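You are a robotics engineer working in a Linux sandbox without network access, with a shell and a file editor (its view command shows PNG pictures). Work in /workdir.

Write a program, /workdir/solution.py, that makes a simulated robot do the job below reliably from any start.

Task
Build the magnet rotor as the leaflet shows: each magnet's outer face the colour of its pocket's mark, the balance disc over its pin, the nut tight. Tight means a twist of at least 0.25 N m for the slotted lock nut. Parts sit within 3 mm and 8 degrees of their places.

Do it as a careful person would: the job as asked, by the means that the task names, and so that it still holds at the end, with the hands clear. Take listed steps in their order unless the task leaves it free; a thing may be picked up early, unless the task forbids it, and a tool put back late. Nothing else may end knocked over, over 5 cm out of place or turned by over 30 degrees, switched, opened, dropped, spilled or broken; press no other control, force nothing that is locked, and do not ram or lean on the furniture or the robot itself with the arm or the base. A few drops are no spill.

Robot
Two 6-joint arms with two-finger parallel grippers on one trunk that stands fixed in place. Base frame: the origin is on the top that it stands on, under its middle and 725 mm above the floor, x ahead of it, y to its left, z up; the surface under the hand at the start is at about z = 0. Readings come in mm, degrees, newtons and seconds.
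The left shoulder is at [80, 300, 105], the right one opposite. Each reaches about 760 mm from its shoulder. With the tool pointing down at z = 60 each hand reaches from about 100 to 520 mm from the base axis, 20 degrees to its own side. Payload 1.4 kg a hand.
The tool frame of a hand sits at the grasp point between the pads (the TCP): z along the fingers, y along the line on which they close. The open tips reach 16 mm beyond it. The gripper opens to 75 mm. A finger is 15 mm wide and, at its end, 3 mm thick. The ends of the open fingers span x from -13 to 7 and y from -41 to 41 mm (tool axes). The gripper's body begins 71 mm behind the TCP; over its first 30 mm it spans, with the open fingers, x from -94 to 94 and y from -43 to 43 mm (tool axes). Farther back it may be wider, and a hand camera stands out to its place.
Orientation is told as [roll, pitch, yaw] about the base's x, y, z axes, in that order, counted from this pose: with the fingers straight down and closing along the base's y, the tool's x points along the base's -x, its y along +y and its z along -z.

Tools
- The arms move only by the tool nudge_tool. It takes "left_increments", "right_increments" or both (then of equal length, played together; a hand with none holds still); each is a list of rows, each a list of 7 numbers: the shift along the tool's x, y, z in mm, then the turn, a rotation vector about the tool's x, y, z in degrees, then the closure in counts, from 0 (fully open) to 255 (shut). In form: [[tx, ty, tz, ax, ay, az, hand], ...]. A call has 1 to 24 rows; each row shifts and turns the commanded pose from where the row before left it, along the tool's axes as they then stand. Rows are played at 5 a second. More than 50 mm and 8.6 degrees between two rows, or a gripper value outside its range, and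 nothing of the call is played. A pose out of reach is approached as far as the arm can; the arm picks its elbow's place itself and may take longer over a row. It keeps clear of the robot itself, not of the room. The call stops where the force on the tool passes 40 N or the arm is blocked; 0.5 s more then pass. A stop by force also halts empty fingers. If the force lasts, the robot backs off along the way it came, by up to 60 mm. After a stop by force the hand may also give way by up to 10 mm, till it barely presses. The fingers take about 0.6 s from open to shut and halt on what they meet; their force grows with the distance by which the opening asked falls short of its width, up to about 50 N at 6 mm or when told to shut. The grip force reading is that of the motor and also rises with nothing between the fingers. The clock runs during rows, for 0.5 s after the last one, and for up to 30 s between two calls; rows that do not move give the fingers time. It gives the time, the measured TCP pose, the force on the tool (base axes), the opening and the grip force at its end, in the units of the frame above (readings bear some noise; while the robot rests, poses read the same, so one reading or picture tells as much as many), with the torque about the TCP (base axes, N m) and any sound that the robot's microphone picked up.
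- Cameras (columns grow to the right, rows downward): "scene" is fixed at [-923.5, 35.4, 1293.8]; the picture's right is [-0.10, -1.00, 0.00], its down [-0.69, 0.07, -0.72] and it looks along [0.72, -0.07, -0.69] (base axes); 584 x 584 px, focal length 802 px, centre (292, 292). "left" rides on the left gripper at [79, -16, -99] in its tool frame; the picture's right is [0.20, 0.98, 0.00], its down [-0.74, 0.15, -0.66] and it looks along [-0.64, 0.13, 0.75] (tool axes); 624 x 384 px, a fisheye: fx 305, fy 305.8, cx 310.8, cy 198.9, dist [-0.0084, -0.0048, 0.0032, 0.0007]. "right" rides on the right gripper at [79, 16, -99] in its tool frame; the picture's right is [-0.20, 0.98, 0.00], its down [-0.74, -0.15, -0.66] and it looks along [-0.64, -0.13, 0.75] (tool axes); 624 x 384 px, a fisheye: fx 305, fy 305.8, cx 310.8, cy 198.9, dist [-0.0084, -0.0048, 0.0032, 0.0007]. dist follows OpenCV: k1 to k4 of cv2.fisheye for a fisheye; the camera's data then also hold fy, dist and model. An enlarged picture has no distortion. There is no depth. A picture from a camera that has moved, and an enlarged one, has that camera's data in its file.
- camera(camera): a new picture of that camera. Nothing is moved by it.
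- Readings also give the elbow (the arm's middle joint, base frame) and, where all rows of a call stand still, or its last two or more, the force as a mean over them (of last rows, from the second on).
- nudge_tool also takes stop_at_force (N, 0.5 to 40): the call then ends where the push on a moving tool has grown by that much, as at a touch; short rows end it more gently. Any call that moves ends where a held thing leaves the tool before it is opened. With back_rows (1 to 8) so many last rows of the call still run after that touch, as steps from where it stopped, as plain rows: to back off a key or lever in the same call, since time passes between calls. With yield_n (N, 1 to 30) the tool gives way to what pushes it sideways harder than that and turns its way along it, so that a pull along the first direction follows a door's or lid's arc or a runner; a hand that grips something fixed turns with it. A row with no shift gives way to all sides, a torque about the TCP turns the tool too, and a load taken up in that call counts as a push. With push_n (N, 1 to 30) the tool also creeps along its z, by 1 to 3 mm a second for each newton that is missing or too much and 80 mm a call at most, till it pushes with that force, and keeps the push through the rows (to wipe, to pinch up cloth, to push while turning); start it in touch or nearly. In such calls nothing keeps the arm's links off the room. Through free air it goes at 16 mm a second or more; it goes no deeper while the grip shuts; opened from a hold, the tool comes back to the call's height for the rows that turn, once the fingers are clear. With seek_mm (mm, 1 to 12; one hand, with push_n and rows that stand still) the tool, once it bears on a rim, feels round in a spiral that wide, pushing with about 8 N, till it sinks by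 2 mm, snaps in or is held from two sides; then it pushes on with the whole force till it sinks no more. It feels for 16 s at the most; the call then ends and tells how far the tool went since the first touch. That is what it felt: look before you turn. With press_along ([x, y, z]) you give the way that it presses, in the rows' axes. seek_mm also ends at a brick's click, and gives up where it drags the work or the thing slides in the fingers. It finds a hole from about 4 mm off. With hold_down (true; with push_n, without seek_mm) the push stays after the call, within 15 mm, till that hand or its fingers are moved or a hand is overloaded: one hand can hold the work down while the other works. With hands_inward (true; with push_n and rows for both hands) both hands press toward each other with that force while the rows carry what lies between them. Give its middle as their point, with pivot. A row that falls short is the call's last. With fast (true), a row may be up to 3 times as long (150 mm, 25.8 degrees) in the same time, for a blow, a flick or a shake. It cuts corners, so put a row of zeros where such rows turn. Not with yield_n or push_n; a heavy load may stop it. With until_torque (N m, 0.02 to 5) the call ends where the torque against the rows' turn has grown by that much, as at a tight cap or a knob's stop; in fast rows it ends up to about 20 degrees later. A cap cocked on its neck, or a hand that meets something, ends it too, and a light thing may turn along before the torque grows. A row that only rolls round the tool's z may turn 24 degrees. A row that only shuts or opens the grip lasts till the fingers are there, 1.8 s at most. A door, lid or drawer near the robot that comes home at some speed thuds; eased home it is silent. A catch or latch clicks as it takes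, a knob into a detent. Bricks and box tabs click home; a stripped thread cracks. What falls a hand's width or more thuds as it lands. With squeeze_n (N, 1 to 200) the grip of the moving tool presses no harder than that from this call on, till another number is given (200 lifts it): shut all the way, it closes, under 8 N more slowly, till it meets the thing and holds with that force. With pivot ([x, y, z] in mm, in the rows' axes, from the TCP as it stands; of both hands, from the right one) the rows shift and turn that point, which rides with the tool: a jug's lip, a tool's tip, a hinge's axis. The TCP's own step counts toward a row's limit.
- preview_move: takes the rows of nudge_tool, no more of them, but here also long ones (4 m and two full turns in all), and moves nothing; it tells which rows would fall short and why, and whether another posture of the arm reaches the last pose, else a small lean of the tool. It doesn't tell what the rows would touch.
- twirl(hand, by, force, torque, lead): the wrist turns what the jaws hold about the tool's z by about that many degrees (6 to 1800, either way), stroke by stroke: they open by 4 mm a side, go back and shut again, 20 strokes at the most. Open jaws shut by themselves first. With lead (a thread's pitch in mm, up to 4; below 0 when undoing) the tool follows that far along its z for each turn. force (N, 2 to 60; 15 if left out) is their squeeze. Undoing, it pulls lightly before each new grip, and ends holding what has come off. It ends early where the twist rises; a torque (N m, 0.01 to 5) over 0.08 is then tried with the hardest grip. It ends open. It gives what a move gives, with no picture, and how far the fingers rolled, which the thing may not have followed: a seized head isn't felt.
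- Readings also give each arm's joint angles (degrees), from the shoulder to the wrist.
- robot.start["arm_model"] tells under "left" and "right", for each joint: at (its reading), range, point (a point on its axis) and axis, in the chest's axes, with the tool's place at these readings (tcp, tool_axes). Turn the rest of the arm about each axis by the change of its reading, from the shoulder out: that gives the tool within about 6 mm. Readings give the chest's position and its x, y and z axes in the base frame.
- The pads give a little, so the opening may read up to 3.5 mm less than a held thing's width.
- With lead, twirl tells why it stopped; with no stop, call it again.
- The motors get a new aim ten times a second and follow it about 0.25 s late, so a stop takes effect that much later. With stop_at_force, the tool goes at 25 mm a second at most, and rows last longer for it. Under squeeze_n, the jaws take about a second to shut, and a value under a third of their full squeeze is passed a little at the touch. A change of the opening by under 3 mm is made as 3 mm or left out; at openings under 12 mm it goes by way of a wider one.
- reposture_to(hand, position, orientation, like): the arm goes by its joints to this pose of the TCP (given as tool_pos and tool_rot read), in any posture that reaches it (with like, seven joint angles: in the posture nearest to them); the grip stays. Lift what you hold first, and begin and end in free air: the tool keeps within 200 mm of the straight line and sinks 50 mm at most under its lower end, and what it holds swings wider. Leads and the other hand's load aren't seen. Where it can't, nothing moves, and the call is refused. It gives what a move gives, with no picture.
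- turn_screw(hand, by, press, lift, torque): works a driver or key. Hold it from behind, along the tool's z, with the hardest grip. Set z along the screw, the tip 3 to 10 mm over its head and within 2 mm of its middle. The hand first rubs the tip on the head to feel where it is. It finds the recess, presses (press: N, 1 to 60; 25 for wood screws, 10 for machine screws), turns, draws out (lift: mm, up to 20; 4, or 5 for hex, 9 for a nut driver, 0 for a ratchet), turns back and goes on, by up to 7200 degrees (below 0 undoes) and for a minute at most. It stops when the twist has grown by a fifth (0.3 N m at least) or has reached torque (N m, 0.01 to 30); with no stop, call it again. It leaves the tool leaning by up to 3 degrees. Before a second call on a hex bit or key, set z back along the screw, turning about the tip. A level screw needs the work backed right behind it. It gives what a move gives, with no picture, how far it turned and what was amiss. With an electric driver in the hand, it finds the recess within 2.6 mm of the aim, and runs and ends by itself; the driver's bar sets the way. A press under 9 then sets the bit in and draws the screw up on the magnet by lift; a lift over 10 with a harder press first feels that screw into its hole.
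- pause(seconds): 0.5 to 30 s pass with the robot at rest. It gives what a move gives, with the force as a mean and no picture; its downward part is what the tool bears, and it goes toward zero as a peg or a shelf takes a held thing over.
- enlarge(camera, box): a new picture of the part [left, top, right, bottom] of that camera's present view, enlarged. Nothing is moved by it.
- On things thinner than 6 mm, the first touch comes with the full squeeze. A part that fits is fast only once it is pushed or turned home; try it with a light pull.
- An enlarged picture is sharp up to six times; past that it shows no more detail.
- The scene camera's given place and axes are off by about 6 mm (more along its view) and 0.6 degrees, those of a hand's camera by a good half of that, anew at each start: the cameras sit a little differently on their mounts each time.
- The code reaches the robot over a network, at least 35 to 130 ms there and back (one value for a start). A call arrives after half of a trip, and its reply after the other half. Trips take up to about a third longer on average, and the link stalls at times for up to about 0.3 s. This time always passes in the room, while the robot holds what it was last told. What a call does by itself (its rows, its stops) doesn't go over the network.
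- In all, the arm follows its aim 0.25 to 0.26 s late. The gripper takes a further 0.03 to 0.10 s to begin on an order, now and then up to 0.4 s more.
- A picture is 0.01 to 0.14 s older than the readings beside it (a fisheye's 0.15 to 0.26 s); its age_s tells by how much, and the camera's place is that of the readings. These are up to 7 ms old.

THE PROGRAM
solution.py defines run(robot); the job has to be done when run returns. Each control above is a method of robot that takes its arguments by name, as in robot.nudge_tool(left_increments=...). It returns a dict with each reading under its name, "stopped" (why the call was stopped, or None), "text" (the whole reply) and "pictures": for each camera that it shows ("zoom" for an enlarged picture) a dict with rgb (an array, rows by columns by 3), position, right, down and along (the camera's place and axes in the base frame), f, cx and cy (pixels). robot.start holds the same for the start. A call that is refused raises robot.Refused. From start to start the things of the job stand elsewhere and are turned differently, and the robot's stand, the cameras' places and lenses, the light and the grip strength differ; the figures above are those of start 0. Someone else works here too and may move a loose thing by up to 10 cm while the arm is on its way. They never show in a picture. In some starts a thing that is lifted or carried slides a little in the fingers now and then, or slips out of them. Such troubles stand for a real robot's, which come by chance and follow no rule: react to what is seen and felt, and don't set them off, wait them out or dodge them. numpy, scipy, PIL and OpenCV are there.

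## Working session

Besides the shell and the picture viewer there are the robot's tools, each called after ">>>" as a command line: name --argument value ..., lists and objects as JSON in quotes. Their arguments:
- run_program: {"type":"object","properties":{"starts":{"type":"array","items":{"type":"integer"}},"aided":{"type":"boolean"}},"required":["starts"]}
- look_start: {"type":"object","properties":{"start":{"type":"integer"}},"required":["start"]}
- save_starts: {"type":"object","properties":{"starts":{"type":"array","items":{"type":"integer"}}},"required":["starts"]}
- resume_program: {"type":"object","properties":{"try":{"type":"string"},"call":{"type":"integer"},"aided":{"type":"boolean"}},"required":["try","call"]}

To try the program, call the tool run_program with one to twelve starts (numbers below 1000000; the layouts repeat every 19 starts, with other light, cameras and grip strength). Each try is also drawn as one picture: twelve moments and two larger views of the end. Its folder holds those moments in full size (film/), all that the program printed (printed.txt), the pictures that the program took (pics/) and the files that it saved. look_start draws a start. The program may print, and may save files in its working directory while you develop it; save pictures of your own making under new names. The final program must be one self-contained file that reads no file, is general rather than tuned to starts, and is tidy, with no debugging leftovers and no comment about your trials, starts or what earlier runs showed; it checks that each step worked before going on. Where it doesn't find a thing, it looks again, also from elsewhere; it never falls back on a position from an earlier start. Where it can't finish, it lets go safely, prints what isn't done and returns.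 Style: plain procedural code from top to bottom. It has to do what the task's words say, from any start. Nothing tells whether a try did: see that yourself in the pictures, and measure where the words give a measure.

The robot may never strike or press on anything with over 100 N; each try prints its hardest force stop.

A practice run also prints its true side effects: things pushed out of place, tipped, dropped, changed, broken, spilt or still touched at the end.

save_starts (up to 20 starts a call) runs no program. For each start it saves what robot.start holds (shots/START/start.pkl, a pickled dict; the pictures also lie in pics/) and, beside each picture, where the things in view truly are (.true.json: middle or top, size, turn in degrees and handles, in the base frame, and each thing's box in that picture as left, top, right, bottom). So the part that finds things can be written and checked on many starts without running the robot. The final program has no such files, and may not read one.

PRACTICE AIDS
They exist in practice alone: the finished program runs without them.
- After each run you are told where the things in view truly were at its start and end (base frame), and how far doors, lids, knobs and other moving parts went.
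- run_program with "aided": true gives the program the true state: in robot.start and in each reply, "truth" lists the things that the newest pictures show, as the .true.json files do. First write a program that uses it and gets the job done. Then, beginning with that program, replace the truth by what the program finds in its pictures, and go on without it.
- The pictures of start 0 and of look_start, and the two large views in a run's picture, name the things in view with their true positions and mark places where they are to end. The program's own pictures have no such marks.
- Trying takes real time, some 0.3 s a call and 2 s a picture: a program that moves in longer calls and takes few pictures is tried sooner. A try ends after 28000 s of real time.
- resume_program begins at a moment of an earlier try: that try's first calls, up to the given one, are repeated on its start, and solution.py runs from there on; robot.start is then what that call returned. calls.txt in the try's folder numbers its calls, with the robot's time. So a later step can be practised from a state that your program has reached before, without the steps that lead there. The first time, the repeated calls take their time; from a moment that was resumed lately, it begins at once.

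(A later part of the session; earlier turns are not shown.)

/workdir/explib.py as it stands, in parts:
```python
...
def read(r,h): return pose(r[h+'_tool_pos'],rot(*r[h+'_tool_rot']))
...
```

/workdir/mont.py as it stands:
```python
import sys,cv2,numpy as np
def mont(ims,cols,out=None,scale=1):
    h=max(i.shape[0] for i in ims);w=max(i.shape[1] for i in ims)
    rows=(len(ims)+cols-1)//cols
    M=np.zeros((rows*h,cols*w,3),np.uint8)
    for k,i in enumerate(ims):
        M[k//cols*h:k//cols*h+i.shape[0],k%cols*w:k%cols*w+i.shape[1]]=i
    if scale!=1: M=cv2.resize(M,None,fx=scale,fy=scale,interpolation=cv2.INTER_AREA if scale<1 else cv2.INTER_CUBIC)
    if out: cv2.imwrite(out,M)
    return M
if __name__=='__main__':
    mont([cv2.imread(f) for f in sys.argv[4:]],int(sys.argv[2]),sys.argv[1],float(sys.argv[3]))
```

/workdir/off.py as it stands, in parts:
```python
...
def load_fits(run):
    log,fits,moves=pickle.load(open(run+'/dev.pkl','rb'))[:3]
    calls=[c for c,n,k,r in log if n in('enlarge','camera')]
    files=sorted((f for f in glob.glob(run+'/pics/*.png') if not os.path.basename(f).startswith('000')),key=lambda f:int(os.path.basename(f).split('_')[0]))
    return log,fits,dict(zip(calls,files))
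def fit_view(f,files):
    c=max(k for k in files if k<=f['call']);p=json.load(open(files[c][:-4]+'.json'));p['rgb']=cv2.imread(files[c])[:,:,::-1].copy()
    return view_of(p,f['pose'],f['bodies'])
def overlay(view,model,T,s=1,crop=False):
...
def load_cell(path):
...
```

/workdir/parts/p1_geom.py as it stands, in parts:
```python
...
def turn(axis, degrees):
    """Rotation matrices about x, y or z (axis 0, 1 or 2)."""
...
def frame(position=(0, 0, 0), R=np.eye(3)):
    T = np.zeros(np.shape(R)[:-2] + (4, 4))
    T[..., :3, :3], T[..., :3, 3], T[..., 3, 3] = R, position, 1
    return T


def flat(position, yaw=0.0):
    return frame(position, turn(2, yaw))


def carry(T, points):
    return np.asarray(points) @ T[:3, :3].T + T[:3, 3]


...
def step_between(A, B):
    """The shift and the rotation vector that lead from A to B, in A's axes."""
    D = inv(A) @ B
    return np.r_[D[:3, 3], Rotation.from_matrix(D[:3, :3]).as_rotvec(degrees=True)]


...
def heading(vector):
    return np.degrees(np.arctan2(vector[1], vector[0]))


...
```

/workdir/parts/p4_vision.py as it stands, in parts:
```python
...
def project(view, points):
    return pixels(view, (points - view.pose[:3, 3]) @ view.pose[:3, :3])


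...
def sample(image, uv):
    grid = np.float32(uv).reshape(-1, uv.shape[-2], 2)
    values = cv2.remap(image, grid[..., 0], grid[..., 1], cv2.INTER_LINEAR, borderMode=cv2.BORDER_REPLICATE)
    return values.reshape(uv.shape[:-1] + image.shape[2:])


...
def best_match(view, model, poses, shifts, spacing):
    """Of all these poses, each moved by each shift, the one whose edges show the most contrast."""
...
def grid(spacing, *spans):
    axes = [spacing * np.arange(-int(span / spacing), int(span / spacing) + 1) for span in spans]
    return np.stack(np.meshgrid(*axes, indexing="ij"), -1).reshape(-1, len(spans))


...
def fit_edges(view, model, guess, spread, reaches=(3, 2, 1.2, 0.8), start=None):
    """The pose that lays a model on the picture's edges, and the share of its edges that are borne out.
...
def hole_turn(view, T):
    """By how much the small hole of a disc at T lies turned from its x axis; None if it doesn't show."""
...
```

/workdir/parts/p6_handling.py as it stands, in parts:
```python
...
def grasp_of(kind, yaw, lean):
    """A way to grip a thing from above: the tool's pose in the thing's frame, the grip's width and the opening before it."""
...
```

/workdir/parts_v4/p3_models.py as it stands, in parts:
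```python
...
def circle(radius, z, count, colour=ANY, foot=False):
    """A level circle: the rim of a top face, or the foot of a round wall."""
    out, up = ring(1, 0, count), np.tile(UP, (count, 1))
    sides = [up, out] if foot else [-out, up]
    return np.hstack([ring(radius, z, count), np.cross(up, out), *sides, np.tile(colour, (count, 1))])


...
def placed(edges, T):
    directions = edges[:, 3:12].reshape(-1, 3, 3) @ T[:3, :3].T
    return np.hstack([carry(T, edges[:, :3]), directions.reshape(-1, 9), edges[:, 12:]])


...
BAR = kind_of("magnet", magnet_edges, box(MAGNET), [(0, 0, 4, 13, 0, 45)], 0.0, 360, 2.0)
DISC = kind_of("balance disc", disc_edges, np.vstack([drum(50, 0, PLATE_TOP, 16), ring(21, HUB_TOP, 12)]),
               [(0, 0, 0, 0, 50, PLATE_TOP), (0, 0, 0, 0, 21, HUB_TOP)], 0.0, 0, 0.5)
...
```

View /workdir/tmp/a.png

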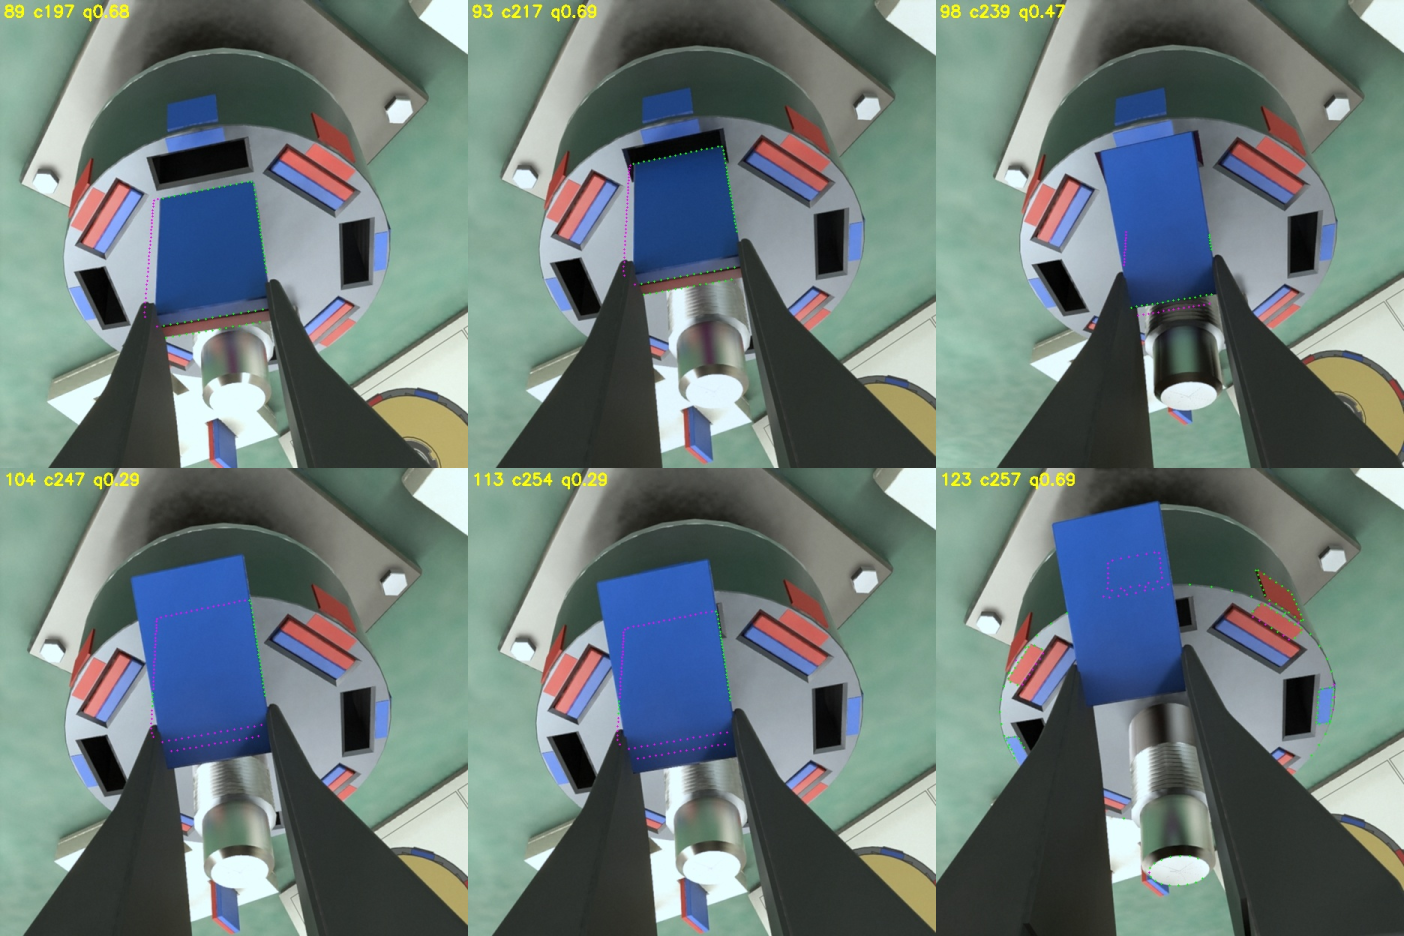

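```bash
cd /workdir && cat > t53.py <<'EOF'
from off import *
import time
run='runs/037_start219'
log,fits,files=load_fits(run)
F={f['n']:f for f in fits}
cell=load_cell(sorted(glob.glob(run+'/cell*.pkl'),key=lambda p:int(p.split('cell')[-1][:-4]))[5])
for g in [grasp_of(BAR,y,l) for y in (0,180) for l in (-10,0,10,20)]: pass
print([l for l in open(run+'/dev.txt') if 'pick magnet' in l][4:6])
f=F[88]; print(f['guess'], len(f['bodies']))
EOF
python t53.py; grep -h "slid?" runs/03[57]*/dev.txt | grep -v "^\[2[3-9][0-9] [34]" | cut -c1-120 | head -50
```

```text
['[181 303] pick magnet right [ 496.4 -266.4    4.5] tilt 10.00 lean 10 [[ 0.2  0.  -1. ]\n', '[348 532] pick magnet right [253.1  -6.1   4.5] tilt 10.00 lean 10 [[ 0.2  0.  -1. ]\n']
[[  -0.99   -0.01    0.17  288.21]
 [  -0.01    1.     -0.   -161.7 ]
 [  -0.17   -0.01   -0.99  173.29]
 [   0.      0.      0.      1.  ]] 6
[176 266] slid? 0.58 [-0.2  0.1  0.  -0.  -0.2  0. ] 0.69 [-0.2 -0.   1.9  0.2 -2.4 -0.2]
[301 445] slid? 0.26 [ 0.2 -0.   0.1 -0.  -0.1  0. ] 1.00 [-1.9  0.1 -2.7 -0.3 -0.4 -0.2]
[465 719] slid? 0.19 [-0.4 -0.1 -0.   0.2  0.2 -0. ] 0.93 [ 2.2  0.3  3.9 -0.4  1.8  0. ]
[70 118] slid? 0.46 [ 0.3 -0.1 -0.1  0.3  0.3 -0.1] 0.91 [ 2.2 -0.   1.8  0.3 -1.   0.1]
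[86 145] slid? 0.51 [-0.3  0.  -0.1 -0.3 -0.3 -0.1] 1.00 [-0.1  0.1  2.  -0.  -1.9 -0.1]
[336 485] slid? 0.16 [ 0.4  0.   0.1 -0.1  0.2  0. ] 0.81 [ 1.2  0.   2.5  0.2  0.9 -0. ]
[352 502] slid? 0.63 [ 1.1  0.   0.4  0.8 -0.2 -0.1] 0.90 [ 0.8  0.   2.2  0.1 -0.9 -0. ]
[85 171] slid? 0.55 [ 0.1  0.1  0.1 -0.5  0.1 -0.1] 1.00 [ 0.3  0.1  1.8 -0.2 -1.2 -0. ]
[397 570] slid? 0.65 [ 1.1  0.   0.3  0.4 -0.4 -0. ] 0.87 [ 1.5  0.1 -0.3  0.8 -3.  -0. ]
[59 114] slid? 0.41 [ 0.2 -0.1 -0.   0.1  0.2  0. ] 0.99 [ 4.3  0.  10.2  0.3 -1.1 -0. ]
[225 354] slid? 0.50 [ 0.8 -0.   0.2  0.3  0.8 -0. ] 0.97 [ 0.7 -0.   4.7  0.3 -1.9  0. ]
[486 752] slid? 0.81 [-1.4 -0.1 -0.6 -0.1 -0.1 -0. ] 0.87 [-1.5 -0.  -1.5 -0.1  3.2 -0. ]
[83 155] slid? 1.00 [-1.7 -0.  -0.7  0.1 -0.5  0.1] 1.00 [-1.   0.  -1.6 -0.1 -0.6  0. ]
[91 164] slid? 1.00 [-1.7 -0.  -0.7  0.1 -0.5  0.1] 1.00 [-1.   0.  -1.7 -0.1 -0.7  0.1]
[94 168] slid? 0.23 [-0.5  0.2 -0.1 -0.8 -0.3 -0.1] 1.00 [-0.6 -0.  -2.1 -0.  -1.5  0.1]
[303 446] slid? 0.45 [ 0.2 -0.2  0.1  1.   0.1 -0. ] 0.62 [ 1.1 -0.2  0.   0.9  1.5 -0.1]
[311 454] slid? 0.58 [ 0.   0.   0.   0.1  0.  -0. ] 0.57 [ 0.1  0.  -0.1  0.   0.6 -0. ]
[318 460] slid? 0.64 [-0.1 -0.  -0.   0.   0.   0. ] 0.64 [ 0.   0.  -0.2 -0.   0.6  0. ]
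[329 480] slid? 0.00 [ 0. -0.  0. -0.  0.  0.] 0.00 [ 0. -0.  0. -0.  0.  0.]
[62 118] slid? 0.43 [ 0.2 -0.1  0.   0.3  0.1 -0. ] 0.98 [ 1.5 -0.1  2.4  0.3 -0.9  0. ]
[134 232] slid? 0.54 [ 0.8 -0.2  0.2  0.1  0.6  0.1] 1.00 [ 2.  -0.   0.4  0.1 -1.   0.1]
[197 334] slid? 0.39 [-0.3 -0.   0.   0.1 -0.3  0. ] 0.68 [ 8.1 -0.1  6.8 -0.  -3.9  0.2]
[301 461] slid? 0.28 [ 0.  -0.1  0.   0.3  0.   0. ] 0.29 [ 1.2 -0.   0.6  0.3  2.9 -0. ]
[308 468] slid? 0.28 [ 0.1 -0.   0.   0.3  0.1 -0. ] 0.48 [ 6.   0.1  2.7  0.3 11.9  0. ]
[316 478] slid? 0.27 [ 0.  -0.   0.   0.3  0.   0. ] 0.31 [ 1.8 -0.   1.2  0.3  2.  -0. ]
[324 488] slid? 0.23 [-0.  -0.   0.   0.2 -0.  -0. ] 0.47 [ 5.8  0.1  3.1  0.3 12.1  0. ]
[62 116] slid? 0.41 [-0.3 -0.   0.   0.2 -0.3  0. ] 0.98 [ 0.7 -0.   4.   0.2 -1.3  0. ]
[94 158] slid? 0.22 [-0.6  0.3 -0.1 -1.2 -0.4 -0.1] 1.00 [-1.7  0.1 -1.6  0.1 -0.9 -0.1]
[332 507] slid? 0.18 [ 0.3 -0.2 -0.   0.  -0.1  0. ] 0.83 [ 2.6 -0.1  3.5 -0.3 -0.5  0.1]
[88 146] slid? 0.10 [ 0.1 -0.   0.1 -0.  -0.   0. ] 1.00 [-1.8 -0.  -2.5 -0.2 -0.8  0.1]
[122 209] slid? 1.00 [ 1.4 -0.2  0.5 -0.5  0.4  0. ] 0.98 [ 1.4 -0.1  1.3 -0.4 -0.1  0. ]
[131 219] slid? 0.95 [ 1.5 -0.2  0.5 -0.4  0.5  0. ] 0.98 [ 1.4 -0.1  1.3 -0.3  0.1  0. ]
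[187 308] slid? 0.44 [ 1.   0.1  0.3 -0.3  0.7 -0. ] 0.99 [-0.3  0.   3.5 -0.3  0.5 -0.1]
[177 263] slid? 0.63 [-0.   0.2  0.1 -0.4 -0.2  0. ] 0.69 [-0.9 -0.1  1.5 -0.2 -2.6 -0.1]
[371 540] slid? 0.63 [ 1.1  0.1  0.4  0.7 -0.4 -0.1] 0.84 [ 1.4  0.2 -0.2  1.8 -2.6 -0.1]
[301 460] slid? 0.58 [ 0.7  0.1  0.3 -0.9 -0.   0.1] 1.00 [-1.5  0.1  3.  -0.8 -1.1  0.1]
```

```bash
cd /workdir && cat > t53.py <<'EOF'
from off import *
import time
run='runs/037_start219'
log,fits,files=load_fits(run)
F={f['n']:f for f in fits}
hold=frame(-np.array([-.3,-1.7,1.4])*[.5,0,.7])@inv(grasp_of(BAR,0,10).pose)
def model(eye): return placed(BAR.edges(carry(inv(hold), eye)), hold)
ims=[]
for n in (88,93,97,103):
  for yaw in (0,180):
    hold=frame(-np.array([-.3,-1.7,1.4])*[.5,0,.7])@inv(grasp_of(BAR,yaw,10).pose)
    f=F[n]; v=fit_view(f,files); T=f['guess']
    pad=frame((0,0,10)); res=[]
    t=time.time()
    for pitch in range(-80,81,4):
        P=T@pad@frame(R=turn(1,pitch))@inv(pad)
        shifts=(grid(1.0,14,0,12)+[0,0,4])@T[:3,:3].T
        st=best_match(v,model,[P],shifts,1.5)
        S,q=fit_edges(v,model,st,(3,.4,3,1.2,5,.6))
        res.append((q,pitch,step_between(T,S),S))
    res.sort(key=lambda r:-r[0])
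    print(n,yaw,time.time()-t)
    for r in res[:4]: print('   ',round(r[0],2),r[1],r[2])
    if res[0][0]>.5: ims.append(overlay(v,model,res[0][3]))
mont(ims,3,'tmp/a.png',.7)
EOF
python t53.py
```

```text
88 0 2.319371223449707
    1.0 0 [ 1.4  -0.18 15.75 -0.15  0.1   0.15]
    1.0 4 [ 1.09 -0.23 16.17 -0.19  0.31  0.13]
    0.84 -4 [ 3.66 -0.02 12.67  0.07 -1.26  0.22]
    0.82 -12 [ 4.65  0.   11.8   0.21 -7.72  0.11]
88 180 2.53593111038208
    0.67 -52 [ -0.16   0.03  14.42   0.07 -51.88   0.2 ]
    0.66 -80 [ -5.    -0.02  20.07   0.04 -78.35   0.06]
    0.65 -48 [  1.79   0.01  11.74   0.14 -51.27   0.23]
    0.58 -56 [ -4.54  -0.01  20.33   0.03 -54.18   0.16]
93 0 2.645794153213501
    1.0 -4 [ 2.52 -0.04 13.84  0.73 -0.16  0.09]
    1.0 4 [ 1.84 -0.17 14.8   0.85 -0.5  -0.01]
    0.93 0 [ 2.45 -0.08 14.06  1.09 -2.14  0.04]
    0.69 -8 [ 8.26 -0.05  6.09  0.95 -3.61  0.09]
93 180 2.7253494262695312
    0.73 -76 [ -3.84  -0.01  18.05   0.01 -81.32  -0.  ]
    0.72 -80 [ -0.8    0.01  13.83  -0.05 -84.42  -0.05]
    0.7 -72 [ -0.87  -0.01  14.18   0.09 -75.3    0.09]
    0.5 -40 [  5.67  -0.03   2.38   0.12 -44.39   0.09]
97 0 2.379000425338745
    1.0 40 [-0.04 -0.02  7.39  0.58 41.42 -0.2 ]
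    1.0 44 [-1.47 -0.11  9.18  0.41 46.05 -0.18]
    1.0 48 [-2.08 -0.19 10.07  0.25 48.35 -0.11]
    1.0 52 [-3.43 -0.22 12.    0.21 52.23 -0.09]
97 180 2.3030905723571777
    0.48 -80 [ -4.35  -0.    10.11  -0.06 -80.02  -0.09]
    0.48 -76 [ -2.46  -0.     7.46  -0.07 -76.01  -0.11]
    0.48 -72 [ -3.59  -0.     8.83  -0.06 -72.01  -0.08]
    0.48 -68 [ -4.76  -0.    10.23  -0.06 -68.    -0.09]
103 0 2.74725604057312
    1.0 40 [-0.76 -0.1   8.07  0.17 42.72  0.01]
    1.0 44 [-1.46 -0.18  9.03  0.06 44.49 -0.02]
    1.0 48 [-2.08 -0.24  9.86 -0.02 46.21 -0.04]
    0.96 52 [-4.27 -0.23 13.1  -0.05 53.45  0.08]
103 180 2.3754684925079346
    0.45 -48 [ -1.76  -0.    19.16  -0.   -47.4   -0.  ]
    0.38 -64 [  4.91  -0.01  -2.59  -0.03 -63.51  -0.03]
    0.36 -60 [  5.42  -0.04  -3.33   0.1  -62.55   0.02]
    0.36 -68 [  0.15  -0.02   3.81   0.04 -68.54   0.02]
```

View /workdir/tmp/a.png

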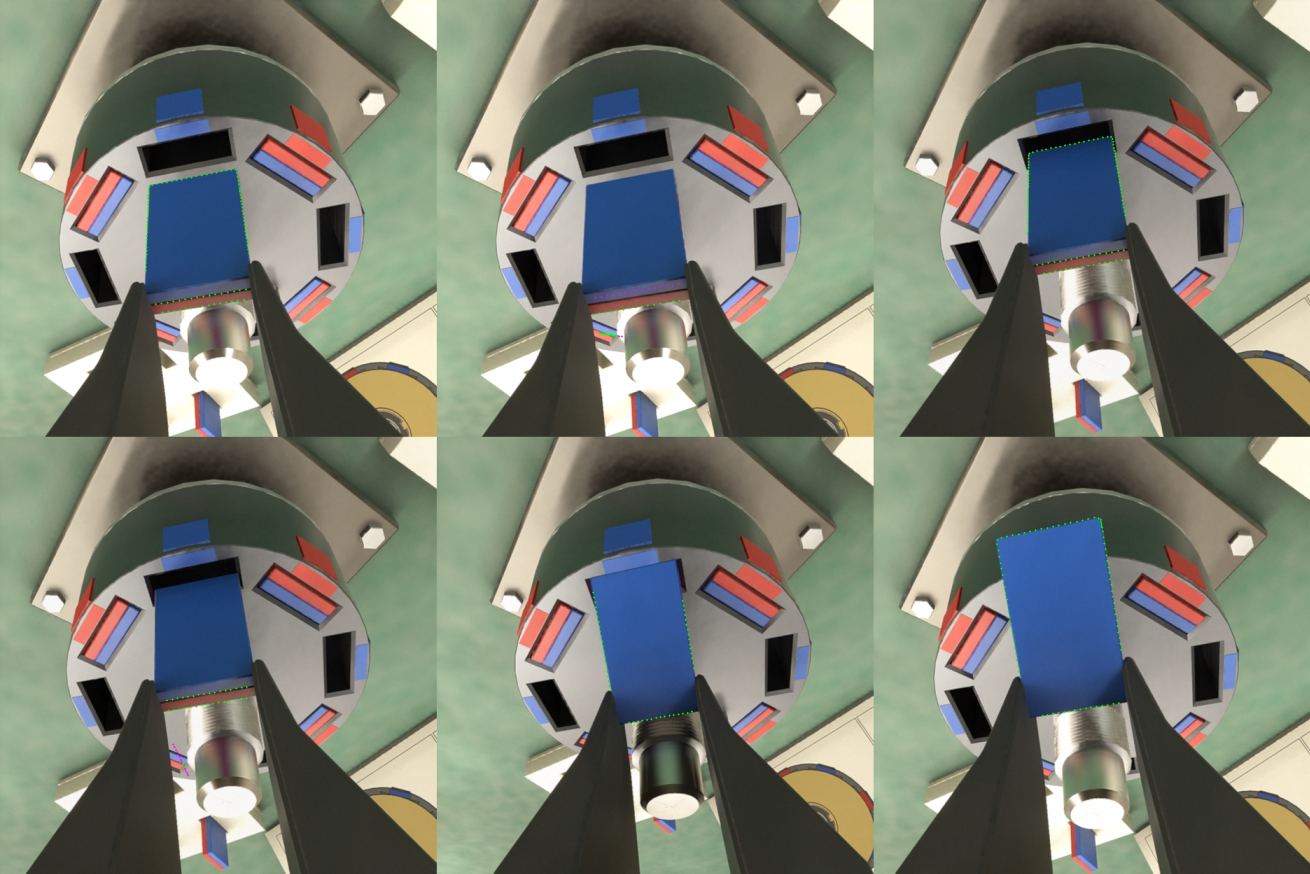

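```bash
cd /workdir && cat > t54.py <<'EOF'
import glob,re,collections,numpy as np
R=collections.defaultdict(list)
for d in sorted(glob.glob('runs/03[57]_*')):
    kind=None;first={};slid={}
    for l in open(d+'/dev.txt'):
        m=re.match(r'\[(\d+) \d+\] (.*)',l)
        if not m: continue
        c,t=int(m[1]),m[2]
        if t.startswith('pick'): kind=t.split()[1]
        if t.startswith('turn disc'): kind='disc2'
        if t.startswith('fit'):
            p=t.split(); first.setdefault(c,(float(p[3]),int(p[5]),int(p[1])))
        if t.startswith('slid?'): slid[c]=float(t.split(']')[1].split()[0])
        for tag in ('line up','  seen'):
            if t.startswith(tag) and c in first: R[kind,tag].append((max(first[c][0],slid.get(c,0)),first[c][1],d[5:],first[c][2]))
for k,v in R.items():
    q=np.array([x[0] for x in v]); print(k,len(v),np.percentile(q,[1,3,10,25,50]).round(2),'n',np.percentile([x[1] for x in v],[1,10,50]))
    print('    ',[x for x in sorted(v) if x[2]!='037_start219'][:9])
EOF
python t54.py
```

```text
('magnet', 'line up') 620 [0.3  0.67 0.81 0.91 0.97] n [50.57 64.9  84.  ]
     [(0.58, 56, '037_start215', 185), (0.62, 56, '037_start215', 182), (0.64, 55, '037_start215', 188), (0.65, 89, '037_start212', 129), (0.65, 89, '037_start212', 133), (0.66, 89, '037_start212', 135), (0.67, 89, '037_start212', 131), (0.67, 98, '035_start151', 121), (0.69, 49, '037_start225', 131)]
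('magnet', '  seen') 198 [0.46 0.48 0.8  0.93 0.98] n [35.94 39.   45.  ]
     [(0.0, 11, '037_start215', 191), (0.19, 37, '035_start157', 129), (0.58, 36, '037_start221', 133), (0.62, 37, '037_start214', 132), (0.65, 46, '035_start155', 136), (0.65, 46, '037_start212', 137), (0.66, 42, '037_start225', 133), (0.67, 46, '035_start158', 123), (0.68, 47, '037_start215', 142)]
('balance', 'line up') 91 [0.78 0.8  0.81 0.84 0.86] n [128.8 132.  161. ]
     [(0.68, 132, '035_start153', 185), (0.79, 136, '035_start158', 186), (0.8, 129, '035_start154', 157), (0.8, 163, '035_start160', 137), (0.8, 164, '035_start155', 146), (0.81, 156, '035_start161', 133), (0.81, 161, '035_start153', 161), (0.81, 161, '035_start156', 130), (0.81, 161, '035_start157', 143)]
('balance', '  seen') 24 [0.79 0.8  0.81 0.84 0.86] n [135.37 154.6  163.  ]
     [(0.78, 163, '035_start160', 139), (0.81, 161, '035_start156', 135), (0.81, 164, '035_start155', 148), (0.81, 166, '037_start220', 145), (0.83, 164, '035_start158', 172), (0.84, 159, '035_start154', 141), (0.84, 161, '035_start153', 169), (0.85, 157, '037_start226', 126), (0.85, 163, '037_start223', 135)]
('disc2', 'line up') 9 [0.66 0.67 0.68 0.71 0.84] n [125.08 125.8  128.  ]
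     [(0.66, 128, '037_start220', 153), (0.69, 130, '037_start220', 151), (0.71, 128, '037_start223', 143), (0.74, 128, '037_start223', 141), (0.84, 131, '037_start226', 132), (0.86, 126, '035_start160', 151), (0.87, 125, '035_start160', 148), (0.89, 135, '035_start150', 151), (0.91, 129, '037_start226', 135)]
('lock', 'line up') 56 [0.73 0.74 0.78 0.82 0.85] n [108. 109. 112.]
     [(0.72, 109, '037_start215', 219), (0.73, 109, '037_start215', 217), (0.75, 114, '037_start220', 159), (0.77, 115, '037_start214', 171), (0.77, 115, '037_start223', 148), (0.77, 115, '037_start223', 150), (0.78, 114, '037_start220', 161), (0.79, 115, '037_start214', 169), (0.8, 116, '035_start153', 193)]
('lock', '  seen') 23 [0.73 0.74 0.76 0.8  0.84] n [ 95.22  99.   106.  ]
     [(0.72, 103, '035_start158', 195), (0.75, 96, '035_start151', 189), (0.75, 108, '037_start215', 221), (0.78, 115, '037_start223', 152), (0.79, 115, '035_start153', 195), (0.8, 99, '037_start221', 171), (0.81, 104, '037_start214', 173), (0.82, 101, '037_start220', 165), (0.83, 99, '035_start156', 163)]
```

```bash
cd /workdir/runs && python ../mont.py /workdir/tmp/a.png 4 0.6 037_start215/fit182.jpg 037_start215/fit185.jpg 037_start215/fit191.jpg 037_start212/fit129.jpg 035_start151/fit121.jpg 037_start225/fit131.jpg 035_start157/fit129.jpg 037_start221/fit133.jpg 037_start214/fit132.jpg 035_start155/fit136.jpg 037_start220/fit153.jpg 035_start153/fit185.jpg; grep -v "float\|travel" 037_start215/dev.txt | awk '/^\[(29[5-9]|3[0-3][0-9]) /' | cut -c1-160 | head -40
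```

```text
[295 438] fit 180 q 0.88 n 84 [ 0.3 -0.1  0.4  0.9 -0.4 -0. ]
[295 438] fit 181 q 0.92 n 146 [ 0.5 -0.5 -0.3  0.2 -0.2  0. ]
[295 438] line up [-3.  -0.4 25.8  0.5  0.3 -0.1] [-0.3  0.8 -0.5  0.8  0.4 -0.4] []
[303 446] fit 182 q 0.45 n 56 [ 0.2 -0.2  0.1  1.   0.1 -0. ]
[303 446] fit 183 q 0.62 n 55 [ 1.1 -0.2  0.   0.9  1.5 -0.1]
[303 446] slid? 0.45 [ 0.2 -0.2  0.1  1.   0.1 -0. ] 0.62 [ 1.1 -0.2  0.   0.9  1.5 -0.1]
[303 446] fit 184 q 0.83 n 191 [ 1.3 -0.1 -0.4  0.2 -0.2  0.1]
[303 446] line up [ 4.1 -0.9 -2.3 -0.7 -2.3  0.3] [ 0. -0.  0. -0. -0.  0.] []
[311 454] fit 185 q 0.58 n 56 [ 0.   0.   0.   0.1  0.  -0. ]
[311 454] fit 186 q 0.57 n 56 [ 0.1  0.  -0.1  0.   0.6 -0. ]
[311 454] slid? 0.58 [ 0.   0.   0.   0.1  0.  -0. ] 0.57 [ 0.1  0.  -0.1  0.   0.6 -0. ]
[311 454] fit 187 q 0.85 n 177 [ 0.6  0.1  0.3  0.2 -0.3 -0.1]
[311 454] line up [-1.5 -1.4 -1.  -0.2 -0.  -0.1] [ 0.1  0.  -0.   0.1 -0.  -0. ] []
[318 460] fit 188 q 0.64 n 55 [-0.1 -0.  -0.   0.   0.   0. ]
[318 460] fit 189 q 0.64 n 56 [ 0.   0.  -0.2 -0.   0.6  0. ]
[318 460] slid? 0.64 [-0.1 -0.  -0.   0.   0.   0. ] 0.64 [ 0.   0.  -0.2 -0.   0.6  0. ]
[318 460] fit 190 q 0.84 n 185 [-0.6 -0.2  0.1  0.2 -0.3  0.1]
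[318 460] line up [ 1.9 -0.9 -0.2 -0.3 -0.2 -0.1] [-0.   0.   0.1  0.  -0.  -0. ] []
[325 468] enter 0 [ 1.  -0.7  0. ] [ 0.6 -0.4 -1.   0.7  0.4 -0.1]
[327 478]   felt [ 2.5 -0.1 -6.3 -0.7 -0.9  0.1]
[329 480] fit 191 q 0.00 n 11 [ 0. -0.  0. -0.  0.  0.]
[329 480] fit 192 q 0.00 n 11 [ 0. -0.  0. -0.  0.  0.]
[329 480] slid? 0.00 [ 0. -0.  0. -0.  0.  0.] 0.00 [ 0. -0.  0. -0.  0.  0.]
[329 480] fit 193 q 0.77 n 217 [-0.   0.2 -0.   0.3 -0.2  0.1]
[329 480] fit 194 q 0.79 n 217 [ 1.3  0.5 -3.   0.3 -0.2  0.1]
[329 480] fit 195 q 0.39 n 240 [-1.6 -0.4  1.4 -0.2  1.5  1. ]
[329 480] fit 196 q 0.26 n 177 [-0.3 -0.5 -0.4 -0.5  2.1  1.1]
[329 480] fit 197 q 0.38 n 242 [-0.5  0.6  1.3 -0.4  1.3 -0.2]
[329 480] fit 198 q 0.27 n 178 [ 0.6 -0.3 -1.4 -1.7 -0.9 -0.7]
[329 480] fit 199 q 0.52 n 234 [ 0.1  0.5 -1.6  0.5 -0.7 -0. ]
[329 480]   seen [  2.   -0.  -13.1  -0.2  -0.6   0. ] []
[330 483] deep 1 [ 1.7 -0.1 -0.9  0.1 -0.5  0.2]
[334 487] fit 200 q 0.85 n 183 [-0.2 -0.4  0.1  0.2 -0.2  0. ]
[334 487] pockets [0.82, None, 1.0, 1.0, 1.0, 1.0, 1.0, 1.0]
[337 494] fit 201 q 0.85 n 231 [ 1.2 -0.3 -0.6  0.   0.2 -0.4]
[337 494] pockets [1.0, 1.0, 1.0, 1.0, 1.0, 1.0, 1.0, 1.0]
[337 494] released []
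[337 494] fetch 28.00 26.50 25.00
[337 494] pick balance disc right [137.3 172.3   0. ] tilt 10.00 lean 10 [[ 0.2  0.  -1. ]
```

View /workdir/tmp/a.png

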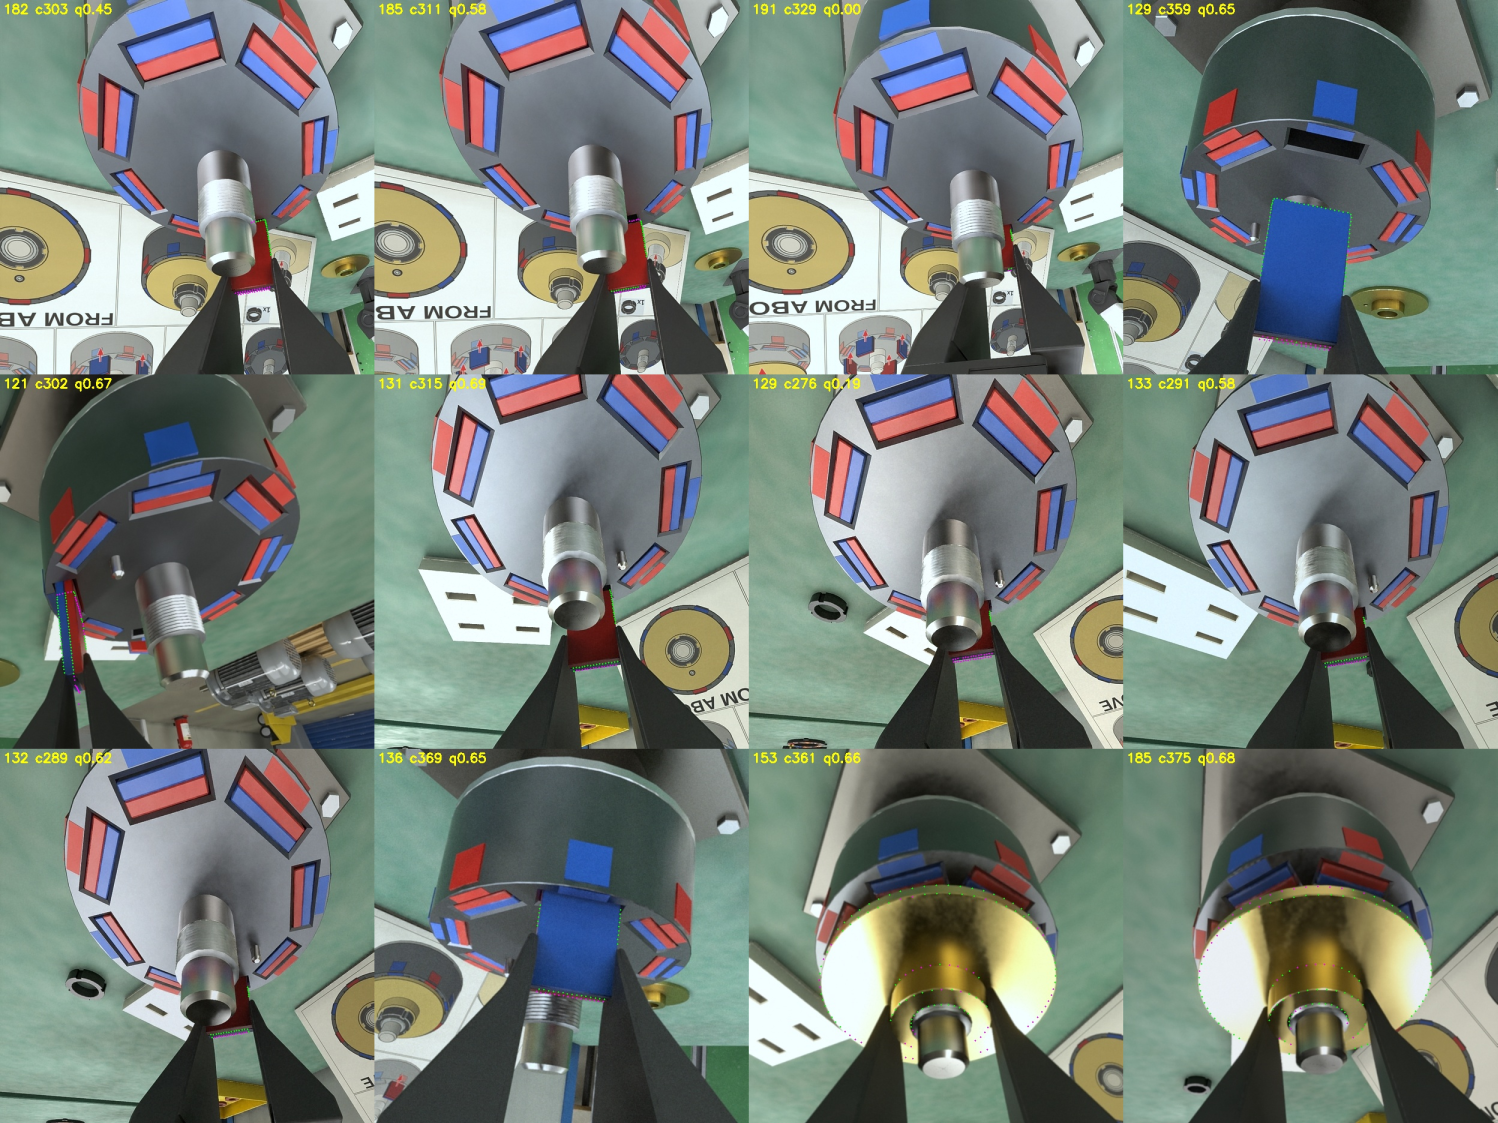

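```bash
cd /workdir && cat > t55.py <<'EOF'
from off import *
ims=[]
for run in sorted(glob.glob('runs/03[57]_*'))[::2]:
    log,fits,files=load_fits(run)
    lines=open(run+'/dev.txt').read().split('\n')
    pc=[int(l[1:].split()[0]) for l in lines if '] pin ' in l]
    f=[f for f in fits if f['call']==pc[0]][0]
    v=fit_view(f,files); 
    g=np.pad(grid(.6,110,110),((0,0),(0,1))); n=int(len(g)**.5+.5)
    P=carry(f['T'],g+[0,0,-87]).reshape(n,n,3)
    im=np.uint8(sample(v.rgb,project(v,P)).clip(0,255))[:,:,::-1].copy()
    c=n//2
    for h in (65,): cv2.rectangle(im,(int(c-h/.6),int(c-h/.6)),(int(c+h/.6),int(c+h/.6)),(0,255,255),1)
    cv2.putText(im,run[-3:],(5,20),0,.6,(0,0,255),2)
    ims.append(im)
mont(ims,4,'tmp/a.png')
EOF
python t55.py
```

```text
(no output)
```

View /workdir/tmp/a.png

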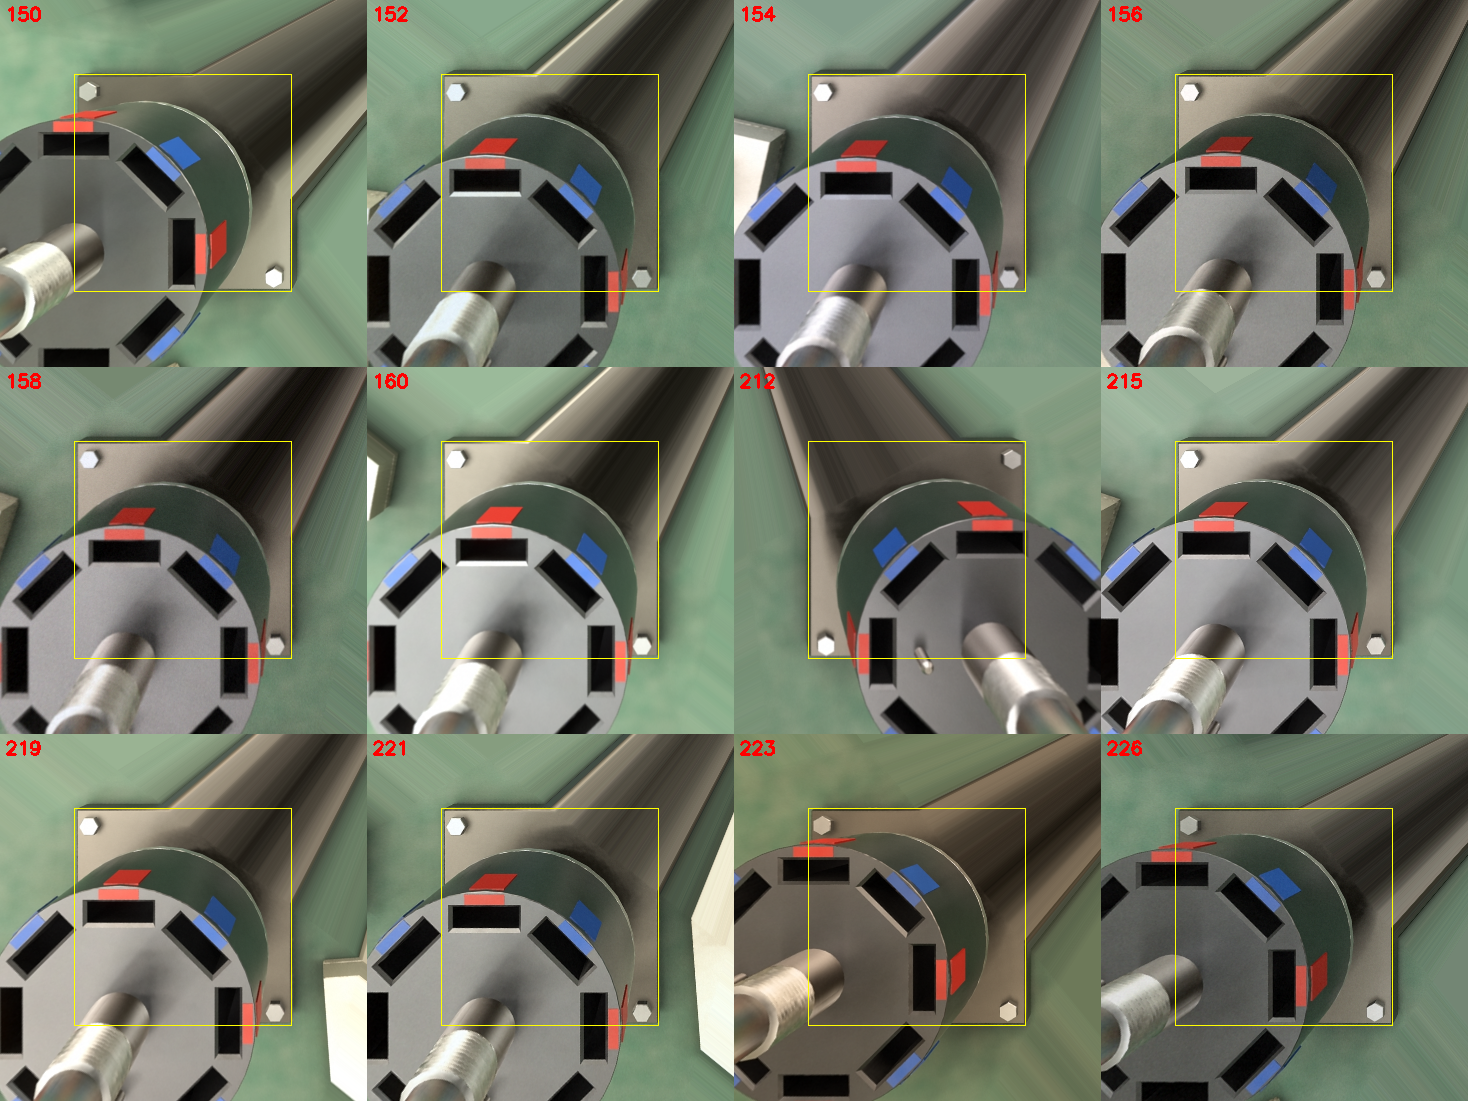

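```bash
cd /workdir/runs && grep -v "float" 037_start216/dev.txt | awk '/^\[(29[6-9]|30[0-9]|31[0-7]) /' | cut -c1-260 | head -50; echo; grep -v "\] fit" 037_start227/dev.txt | awk '/^\[(43[5-9]|44[0-9]) /' | cut -c1-330; grep -v "\] fit" 037_start221/dev.txt | awk '/^\[(32[6-9]|33[0-9]|340|50[0-4]) /' | cut -c1-250
```

```text
[298 455] fit 122 q 0.89 n 259 [ 0.4 -0.2  0.5  0.1 -0.2  0. ]
[298 455] pockets [0.43, 0.82, 1.0, 1.0, 1.0, 1.0, 1.0, 1.0]
[298 455] released []
[298 455] fetch 31.00 28.00 22.00
[298 455] pick balance disc right [265.3 205.2   0. ] tilt 30.00 lean 30 [[ 0.5  0.  -0.9]
[300 463] travel right [ 71.8  50.9  45.4  57.  -16.5 -33.2] [-0.6  0.9 -1.2 -0.2 -0.9  0.2] [ 1.9 -0.5 -0.9 -0.7  0.  -1.2]
[301 463] fit 123 q 0.83 n 180 [-3.3 -0.2  3.9  0.7 -0.6  0. ]
[301 463] hole 0.14 0.05 187.50
[301 463] SETBACK the balance disc lies otherwise than thought
[302 466] fetch 31.00 28.00 23.50
[302 466] pick balance disc right [258.3 203.7   0. ] tilt 25.00 lean 25 [[-0.4 -0.2 -0.9]
[303 469] travel right [69.1 51.5 43.3 57.9  2.5  3.1] [-1.7 -1.3 -0.1  0.1  0.9  2.2] [ 1.9 -0.5 -0.9 -0.7  0.  -1.2]
[304 469] fit 124 q 0.83 n 179 [ 2.8  1.   3.9 -1.   0.8  0. ]
[304 469] hole 0.08 0.02 31.50
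[304 469] SETBACK the balance disc lies otherwise than thought
[305 471] fetch 31.00 28.00 22.00
[305 471] pick balance disc right [260.4 203.6   0. ] tilt 35.00 lean 35 [[-0.4 -0.4 -0.8]
[306 474] travel right [64.  47.5 52.1 53.4 27.1 44.2] [-1.8 -1.8  0.9 -0.6  1.   1.6] [ 1.2 -0.6 -0.9 -0.7  0.   2.1]
[307 474] fit 125 q 0.83 n 181 [ 1.6  1.1  2.7 -0.4  1.4 -0. ]
[307 474] hole 0.24 0.07 139.00
[307 474] SETBACK the balance disc lies otherwise than thought
[308 477] fetch 31.00 28.00 19.00
[308 477] pick balance disc left [260.5 204.1   0. ] tilt 40.00 lean 40 [[ 0.4 -0.5 -0.8]
[310 486] travel right [-40. -25.  75.  84.   0.   0.] [-1.8  0.3  0.3  1.7  0.1 -1.3] [ 0.1 -3.  -0.9 -0.7  0.   3. ]
[311 491] travel left [-27.8 -41.1 150.3  32.    5.5   8.5] [-0.8 -0.1  0.7 -0.4  0.7 -0.3] [ 3.2  0.6 -1.7  0.5 -1.5  0.3]
[312 491] fit 126 q 0.80 n 182 [-0.1 -0.4 -0.5  0.5 -0.   0. ]
[312 491] fit 127 q 0.58 n 182 [ 5.2 -4.7 -4.2  0.4 -0.2  0. ]
[312 491] fit 128 q 0.80 n 182 [-2.2  1.8  3.2  0.5 -0.   0. ]
[312 491] fit 129 q 0.35 n 182 [ 6.1 -0.7 -4.   0.7  0.9 -0. ]
[312 491] fit 130 q 0.31 n 182 [-1.9  2.1  2.7 -0.7 -0.4 -0. ]
[312 491] fit 131 q 0.28 n 181 [ 5.  -3.8 -4.9 -2.3 -2.7  0. ]
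[312 491] fit 132 q 0.32 n 184 [-2.6  3.6  3.8  4.2 -0.6  0. ]
[312 491] hole 0.08 0.06 135.00
[314 494] !! nudge_tool None ["left hand out of reach, approached as far as the arm can: row 2 (row 2: the arm would meet the robot's body; short by 5.0 mm and 0.0 degrees)"]
[315 495] !! nudge_tool None ["left hand out of reach, approached as far as the arm can: row 1 (row 1: the arm would meet the robot's body; short by 14.0 mm and 1.0 degrees)"]
[316 496] !! nudge_tool None ["left hand out of reach, approached as far as the arm can: row 1 (row 1: the arm would meet the robot's body; short by 13.0 mm and 1.0 degrees)"]

[435 659] float [15.1 -1.3  6.1  0.2  2.8  0.4] [  1.  -13.2   4.7 -19.1   3.6   0.6] [0 1 1 1 0 0]
[436 660] float [ 6.5  1.1  2.5 -0.3  0.8  0.3] [  0.1   0.2 -10.6   2.5  -2.5   2.6] [0 1 0 1 0 0]
[437 663] travel right [24.3 31.2 89.1 18.   3.3  3.6] [-0.5 -1.2  1.3 -2.3 -0.1 -0.1] [ -2.3 -22.  -11.1 -28.6   3.3   0.7]
[439 665] float [-5.4 -1.5 -6.  -0.4 -0.7 -0. ] [ 3.7 10.1 -0.9 -2.5 -7.3 -2.2] [0 1 1 1 1 0]
[440 666] float [ 0.8 -3.2 -2.5  0.6 -0.2  0.2] [ 2.3  6.5 -8.9  4.8  4.2  0. ] [0 1 0 0 1 0]
[441 667] float [ 4.2 -0.1  0.8 -0.1  0.3  0.2] [ 0.8  0.6 -7.9  4.3 -1.5  0.8] [0 1 1 0 0 0]
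[442 670] put down [-5.6 -0.1 -0.9 -0.2  0.9 -0.6] []
[444 673] !! nudge_tool None ["right hand out of reach, approached as far as the arm can: row 1 (row 1: the arm can't take that pose from this posture; short by 0.0 mm and 6.0 degrees)"]
[445 675] fetch 22.00 23.68 22.00
[445 675] pick balance disc right [558.9 -64.5   0. ] tilt 40.00 lean 40 [[-0.6  0.3 -0.8]
[447 683] !! nudge_tool None ['right hand out of reach, approached as far as the arm can: row 3 (row 3: joint 4 at its end (1 is at the shoulder); short by 5.0 mm and 1.0 degrees)']
[447 683] travel right [ 32.1  53.6  42.7  65.8 -35.2 -56. ] [ 1.1 -1.   1.4 -0.9 -0.5 -0.2] [-2.3  4.9 -9.1  4.7  3.3  0.7]
[447 683] SETBACK the right arm was stopped on its way
[447 683] fetch 22.00 23.68 22.00
[447 683] pick balance disc right [558.9 -64.5   0. ] tilt 40.00 lean 40 [[-0.6 -0.1 -0.8]
[449 692] travel right [ 27.3  36.6  75.1  33.  -11.7 -13.9] [ 1.  -1.7  2.7 -2.7 -0.6  0.4] [-2.3  4.9 -9.1  4.7  3.3  0.7]
[326 491] on shaft balance disc 0.91 [-0.3 -0.  -0.3  0.1 -0.2 -0.1] []
[326 491] hole 0.04 0.04 191.50
[326 491] fetch 19.00 26.50 0.00
[326 491] stage [ 624. -280.    0.] [0. 0. 1.] [21.5 12.9  8.6]
[326 491] pick lock nut right [ 662.3 -209.7    0. ] tilt 40.00 lean 40 [[ 0.6  0.2 -0.8]
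[327 502] travel right [ 6.4 54.1 45.9 40.6  9.3 12.2] [ 0.7  1.6 -1.  -1.1  0.1  1.3] [0.2 0.4 0.1 0.1 2.7 0.6]
[329 504] float [ 6.5 -0.1  5.3 -0.1  1.  -0.4] [-0.1 -8.6  1.6 -2.9  0.4 -5.8] [0 1 1 1 1 0]
[330 505] float [ 4.   0.4  2.8  0.1  0.5 -0. ] [-0.7 -2.3 -4.4  2.3  2.  -0.6] [0 1 0 0 0 0]
[331 506] float [-0.3  2.8 -1.5 -0.6  0.1 -0.1] [-1.1  2.3 -0.6 -3.5 -5.1 -0.6] [0 0 0 0 0 0]
[334 510] grip [ 0.9  0.2  0.   0.2 -0.1 -0. ] width 0.00
[335 512] SETBACK the fingers did not close on the lock nut
[336 515] fetch 9.14 26.50 0.00
[336 515] stage [ 588. -244.    0.] [0. 0. 1.] [11.6  7.   4.6]
[336 515] pick lock nut right [ 662.1 -206.     0. ] tilt 40.00 lean 40 [[ 0.6  0.2 -0.8]
[337 520] travel right [ 6.8 54.2 45.7 40.7  9.1 11.9] [ 0.8  4.1 -2.9  3.1 -0.1 -1.1] [ 0.2 -6.9  1.4 -2.2  3.   0.6]
[338 522] travel right [ 6.8 54.2 45.7 40.7  9.1 11.9] [ 0.8  0.3  0.9 -0.8 -1.2 -1.1] [ 0.2  7.2 -9.3  7.   3.   0.6]
[340 522] SETBACK the lock nut lies otherwise than thought
[500 832] swept 53.79 -0.02 [-3.  -1.2  1.1] []
[501 834] swept 80.92 -0.02 [-3.1 -0.5  0.7] []
[502 837] swept 105.90 -0.02 [ 1.4 -1.5  4.1] []
[503 839] !! nudge_tool None ["right hand out of reach, approached as far as the arm can: row 1 (row 1: the arm can't take that pose from this posture; short by 0.0 mm and 3.0 degrees)"]
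```

```bash
cd /workdir && cat > t56.py <<'EOF'
from off import *
ims=[]
run='runs/037_start216'
log,fits,files=load_fits(run)
for n in (123,124,125,126):
    f=[f for f in fits if f['n']==n][0]
    v=fit_view(f,files); a=hole_turn(v,f['T'])
    im=overlay(v,DISC.edges,f['T'])
    if a is not None:
        p=project(v,carry(f['T']@flat((0,0,0),a),[[29,0,5]]))[0]; cv2.circle(im,tuple(int(x) for x in p),25,(0,0,255),1)
        print(heading(f['T'][:3,0])+a)
    ims.append(im)
mont(ims,2,'tmp/a.png')
EOF
python t56.py; grep -h "hole" runs/037_start216/dev.txt
```

```text
hole 0.14 0.05 187.50
-139.1601425026625
hole 0.08 0.02 31.50
-107.75279579747809
hole 0.24 0.07 139.00
31.375153505566516
hole 0.08 0.05 135.00
[17 26] hole 0.17 0.01 34.50
[301 463] hole 0.14 0.05 187.50
[304 469] hole 0.08 0.02 31.50
[307 474] hole 0.24 0.07 139.00
[312 491] hole 0.08 0.06 135.00
[353 546] hole 0.07 0.05 141.00
```

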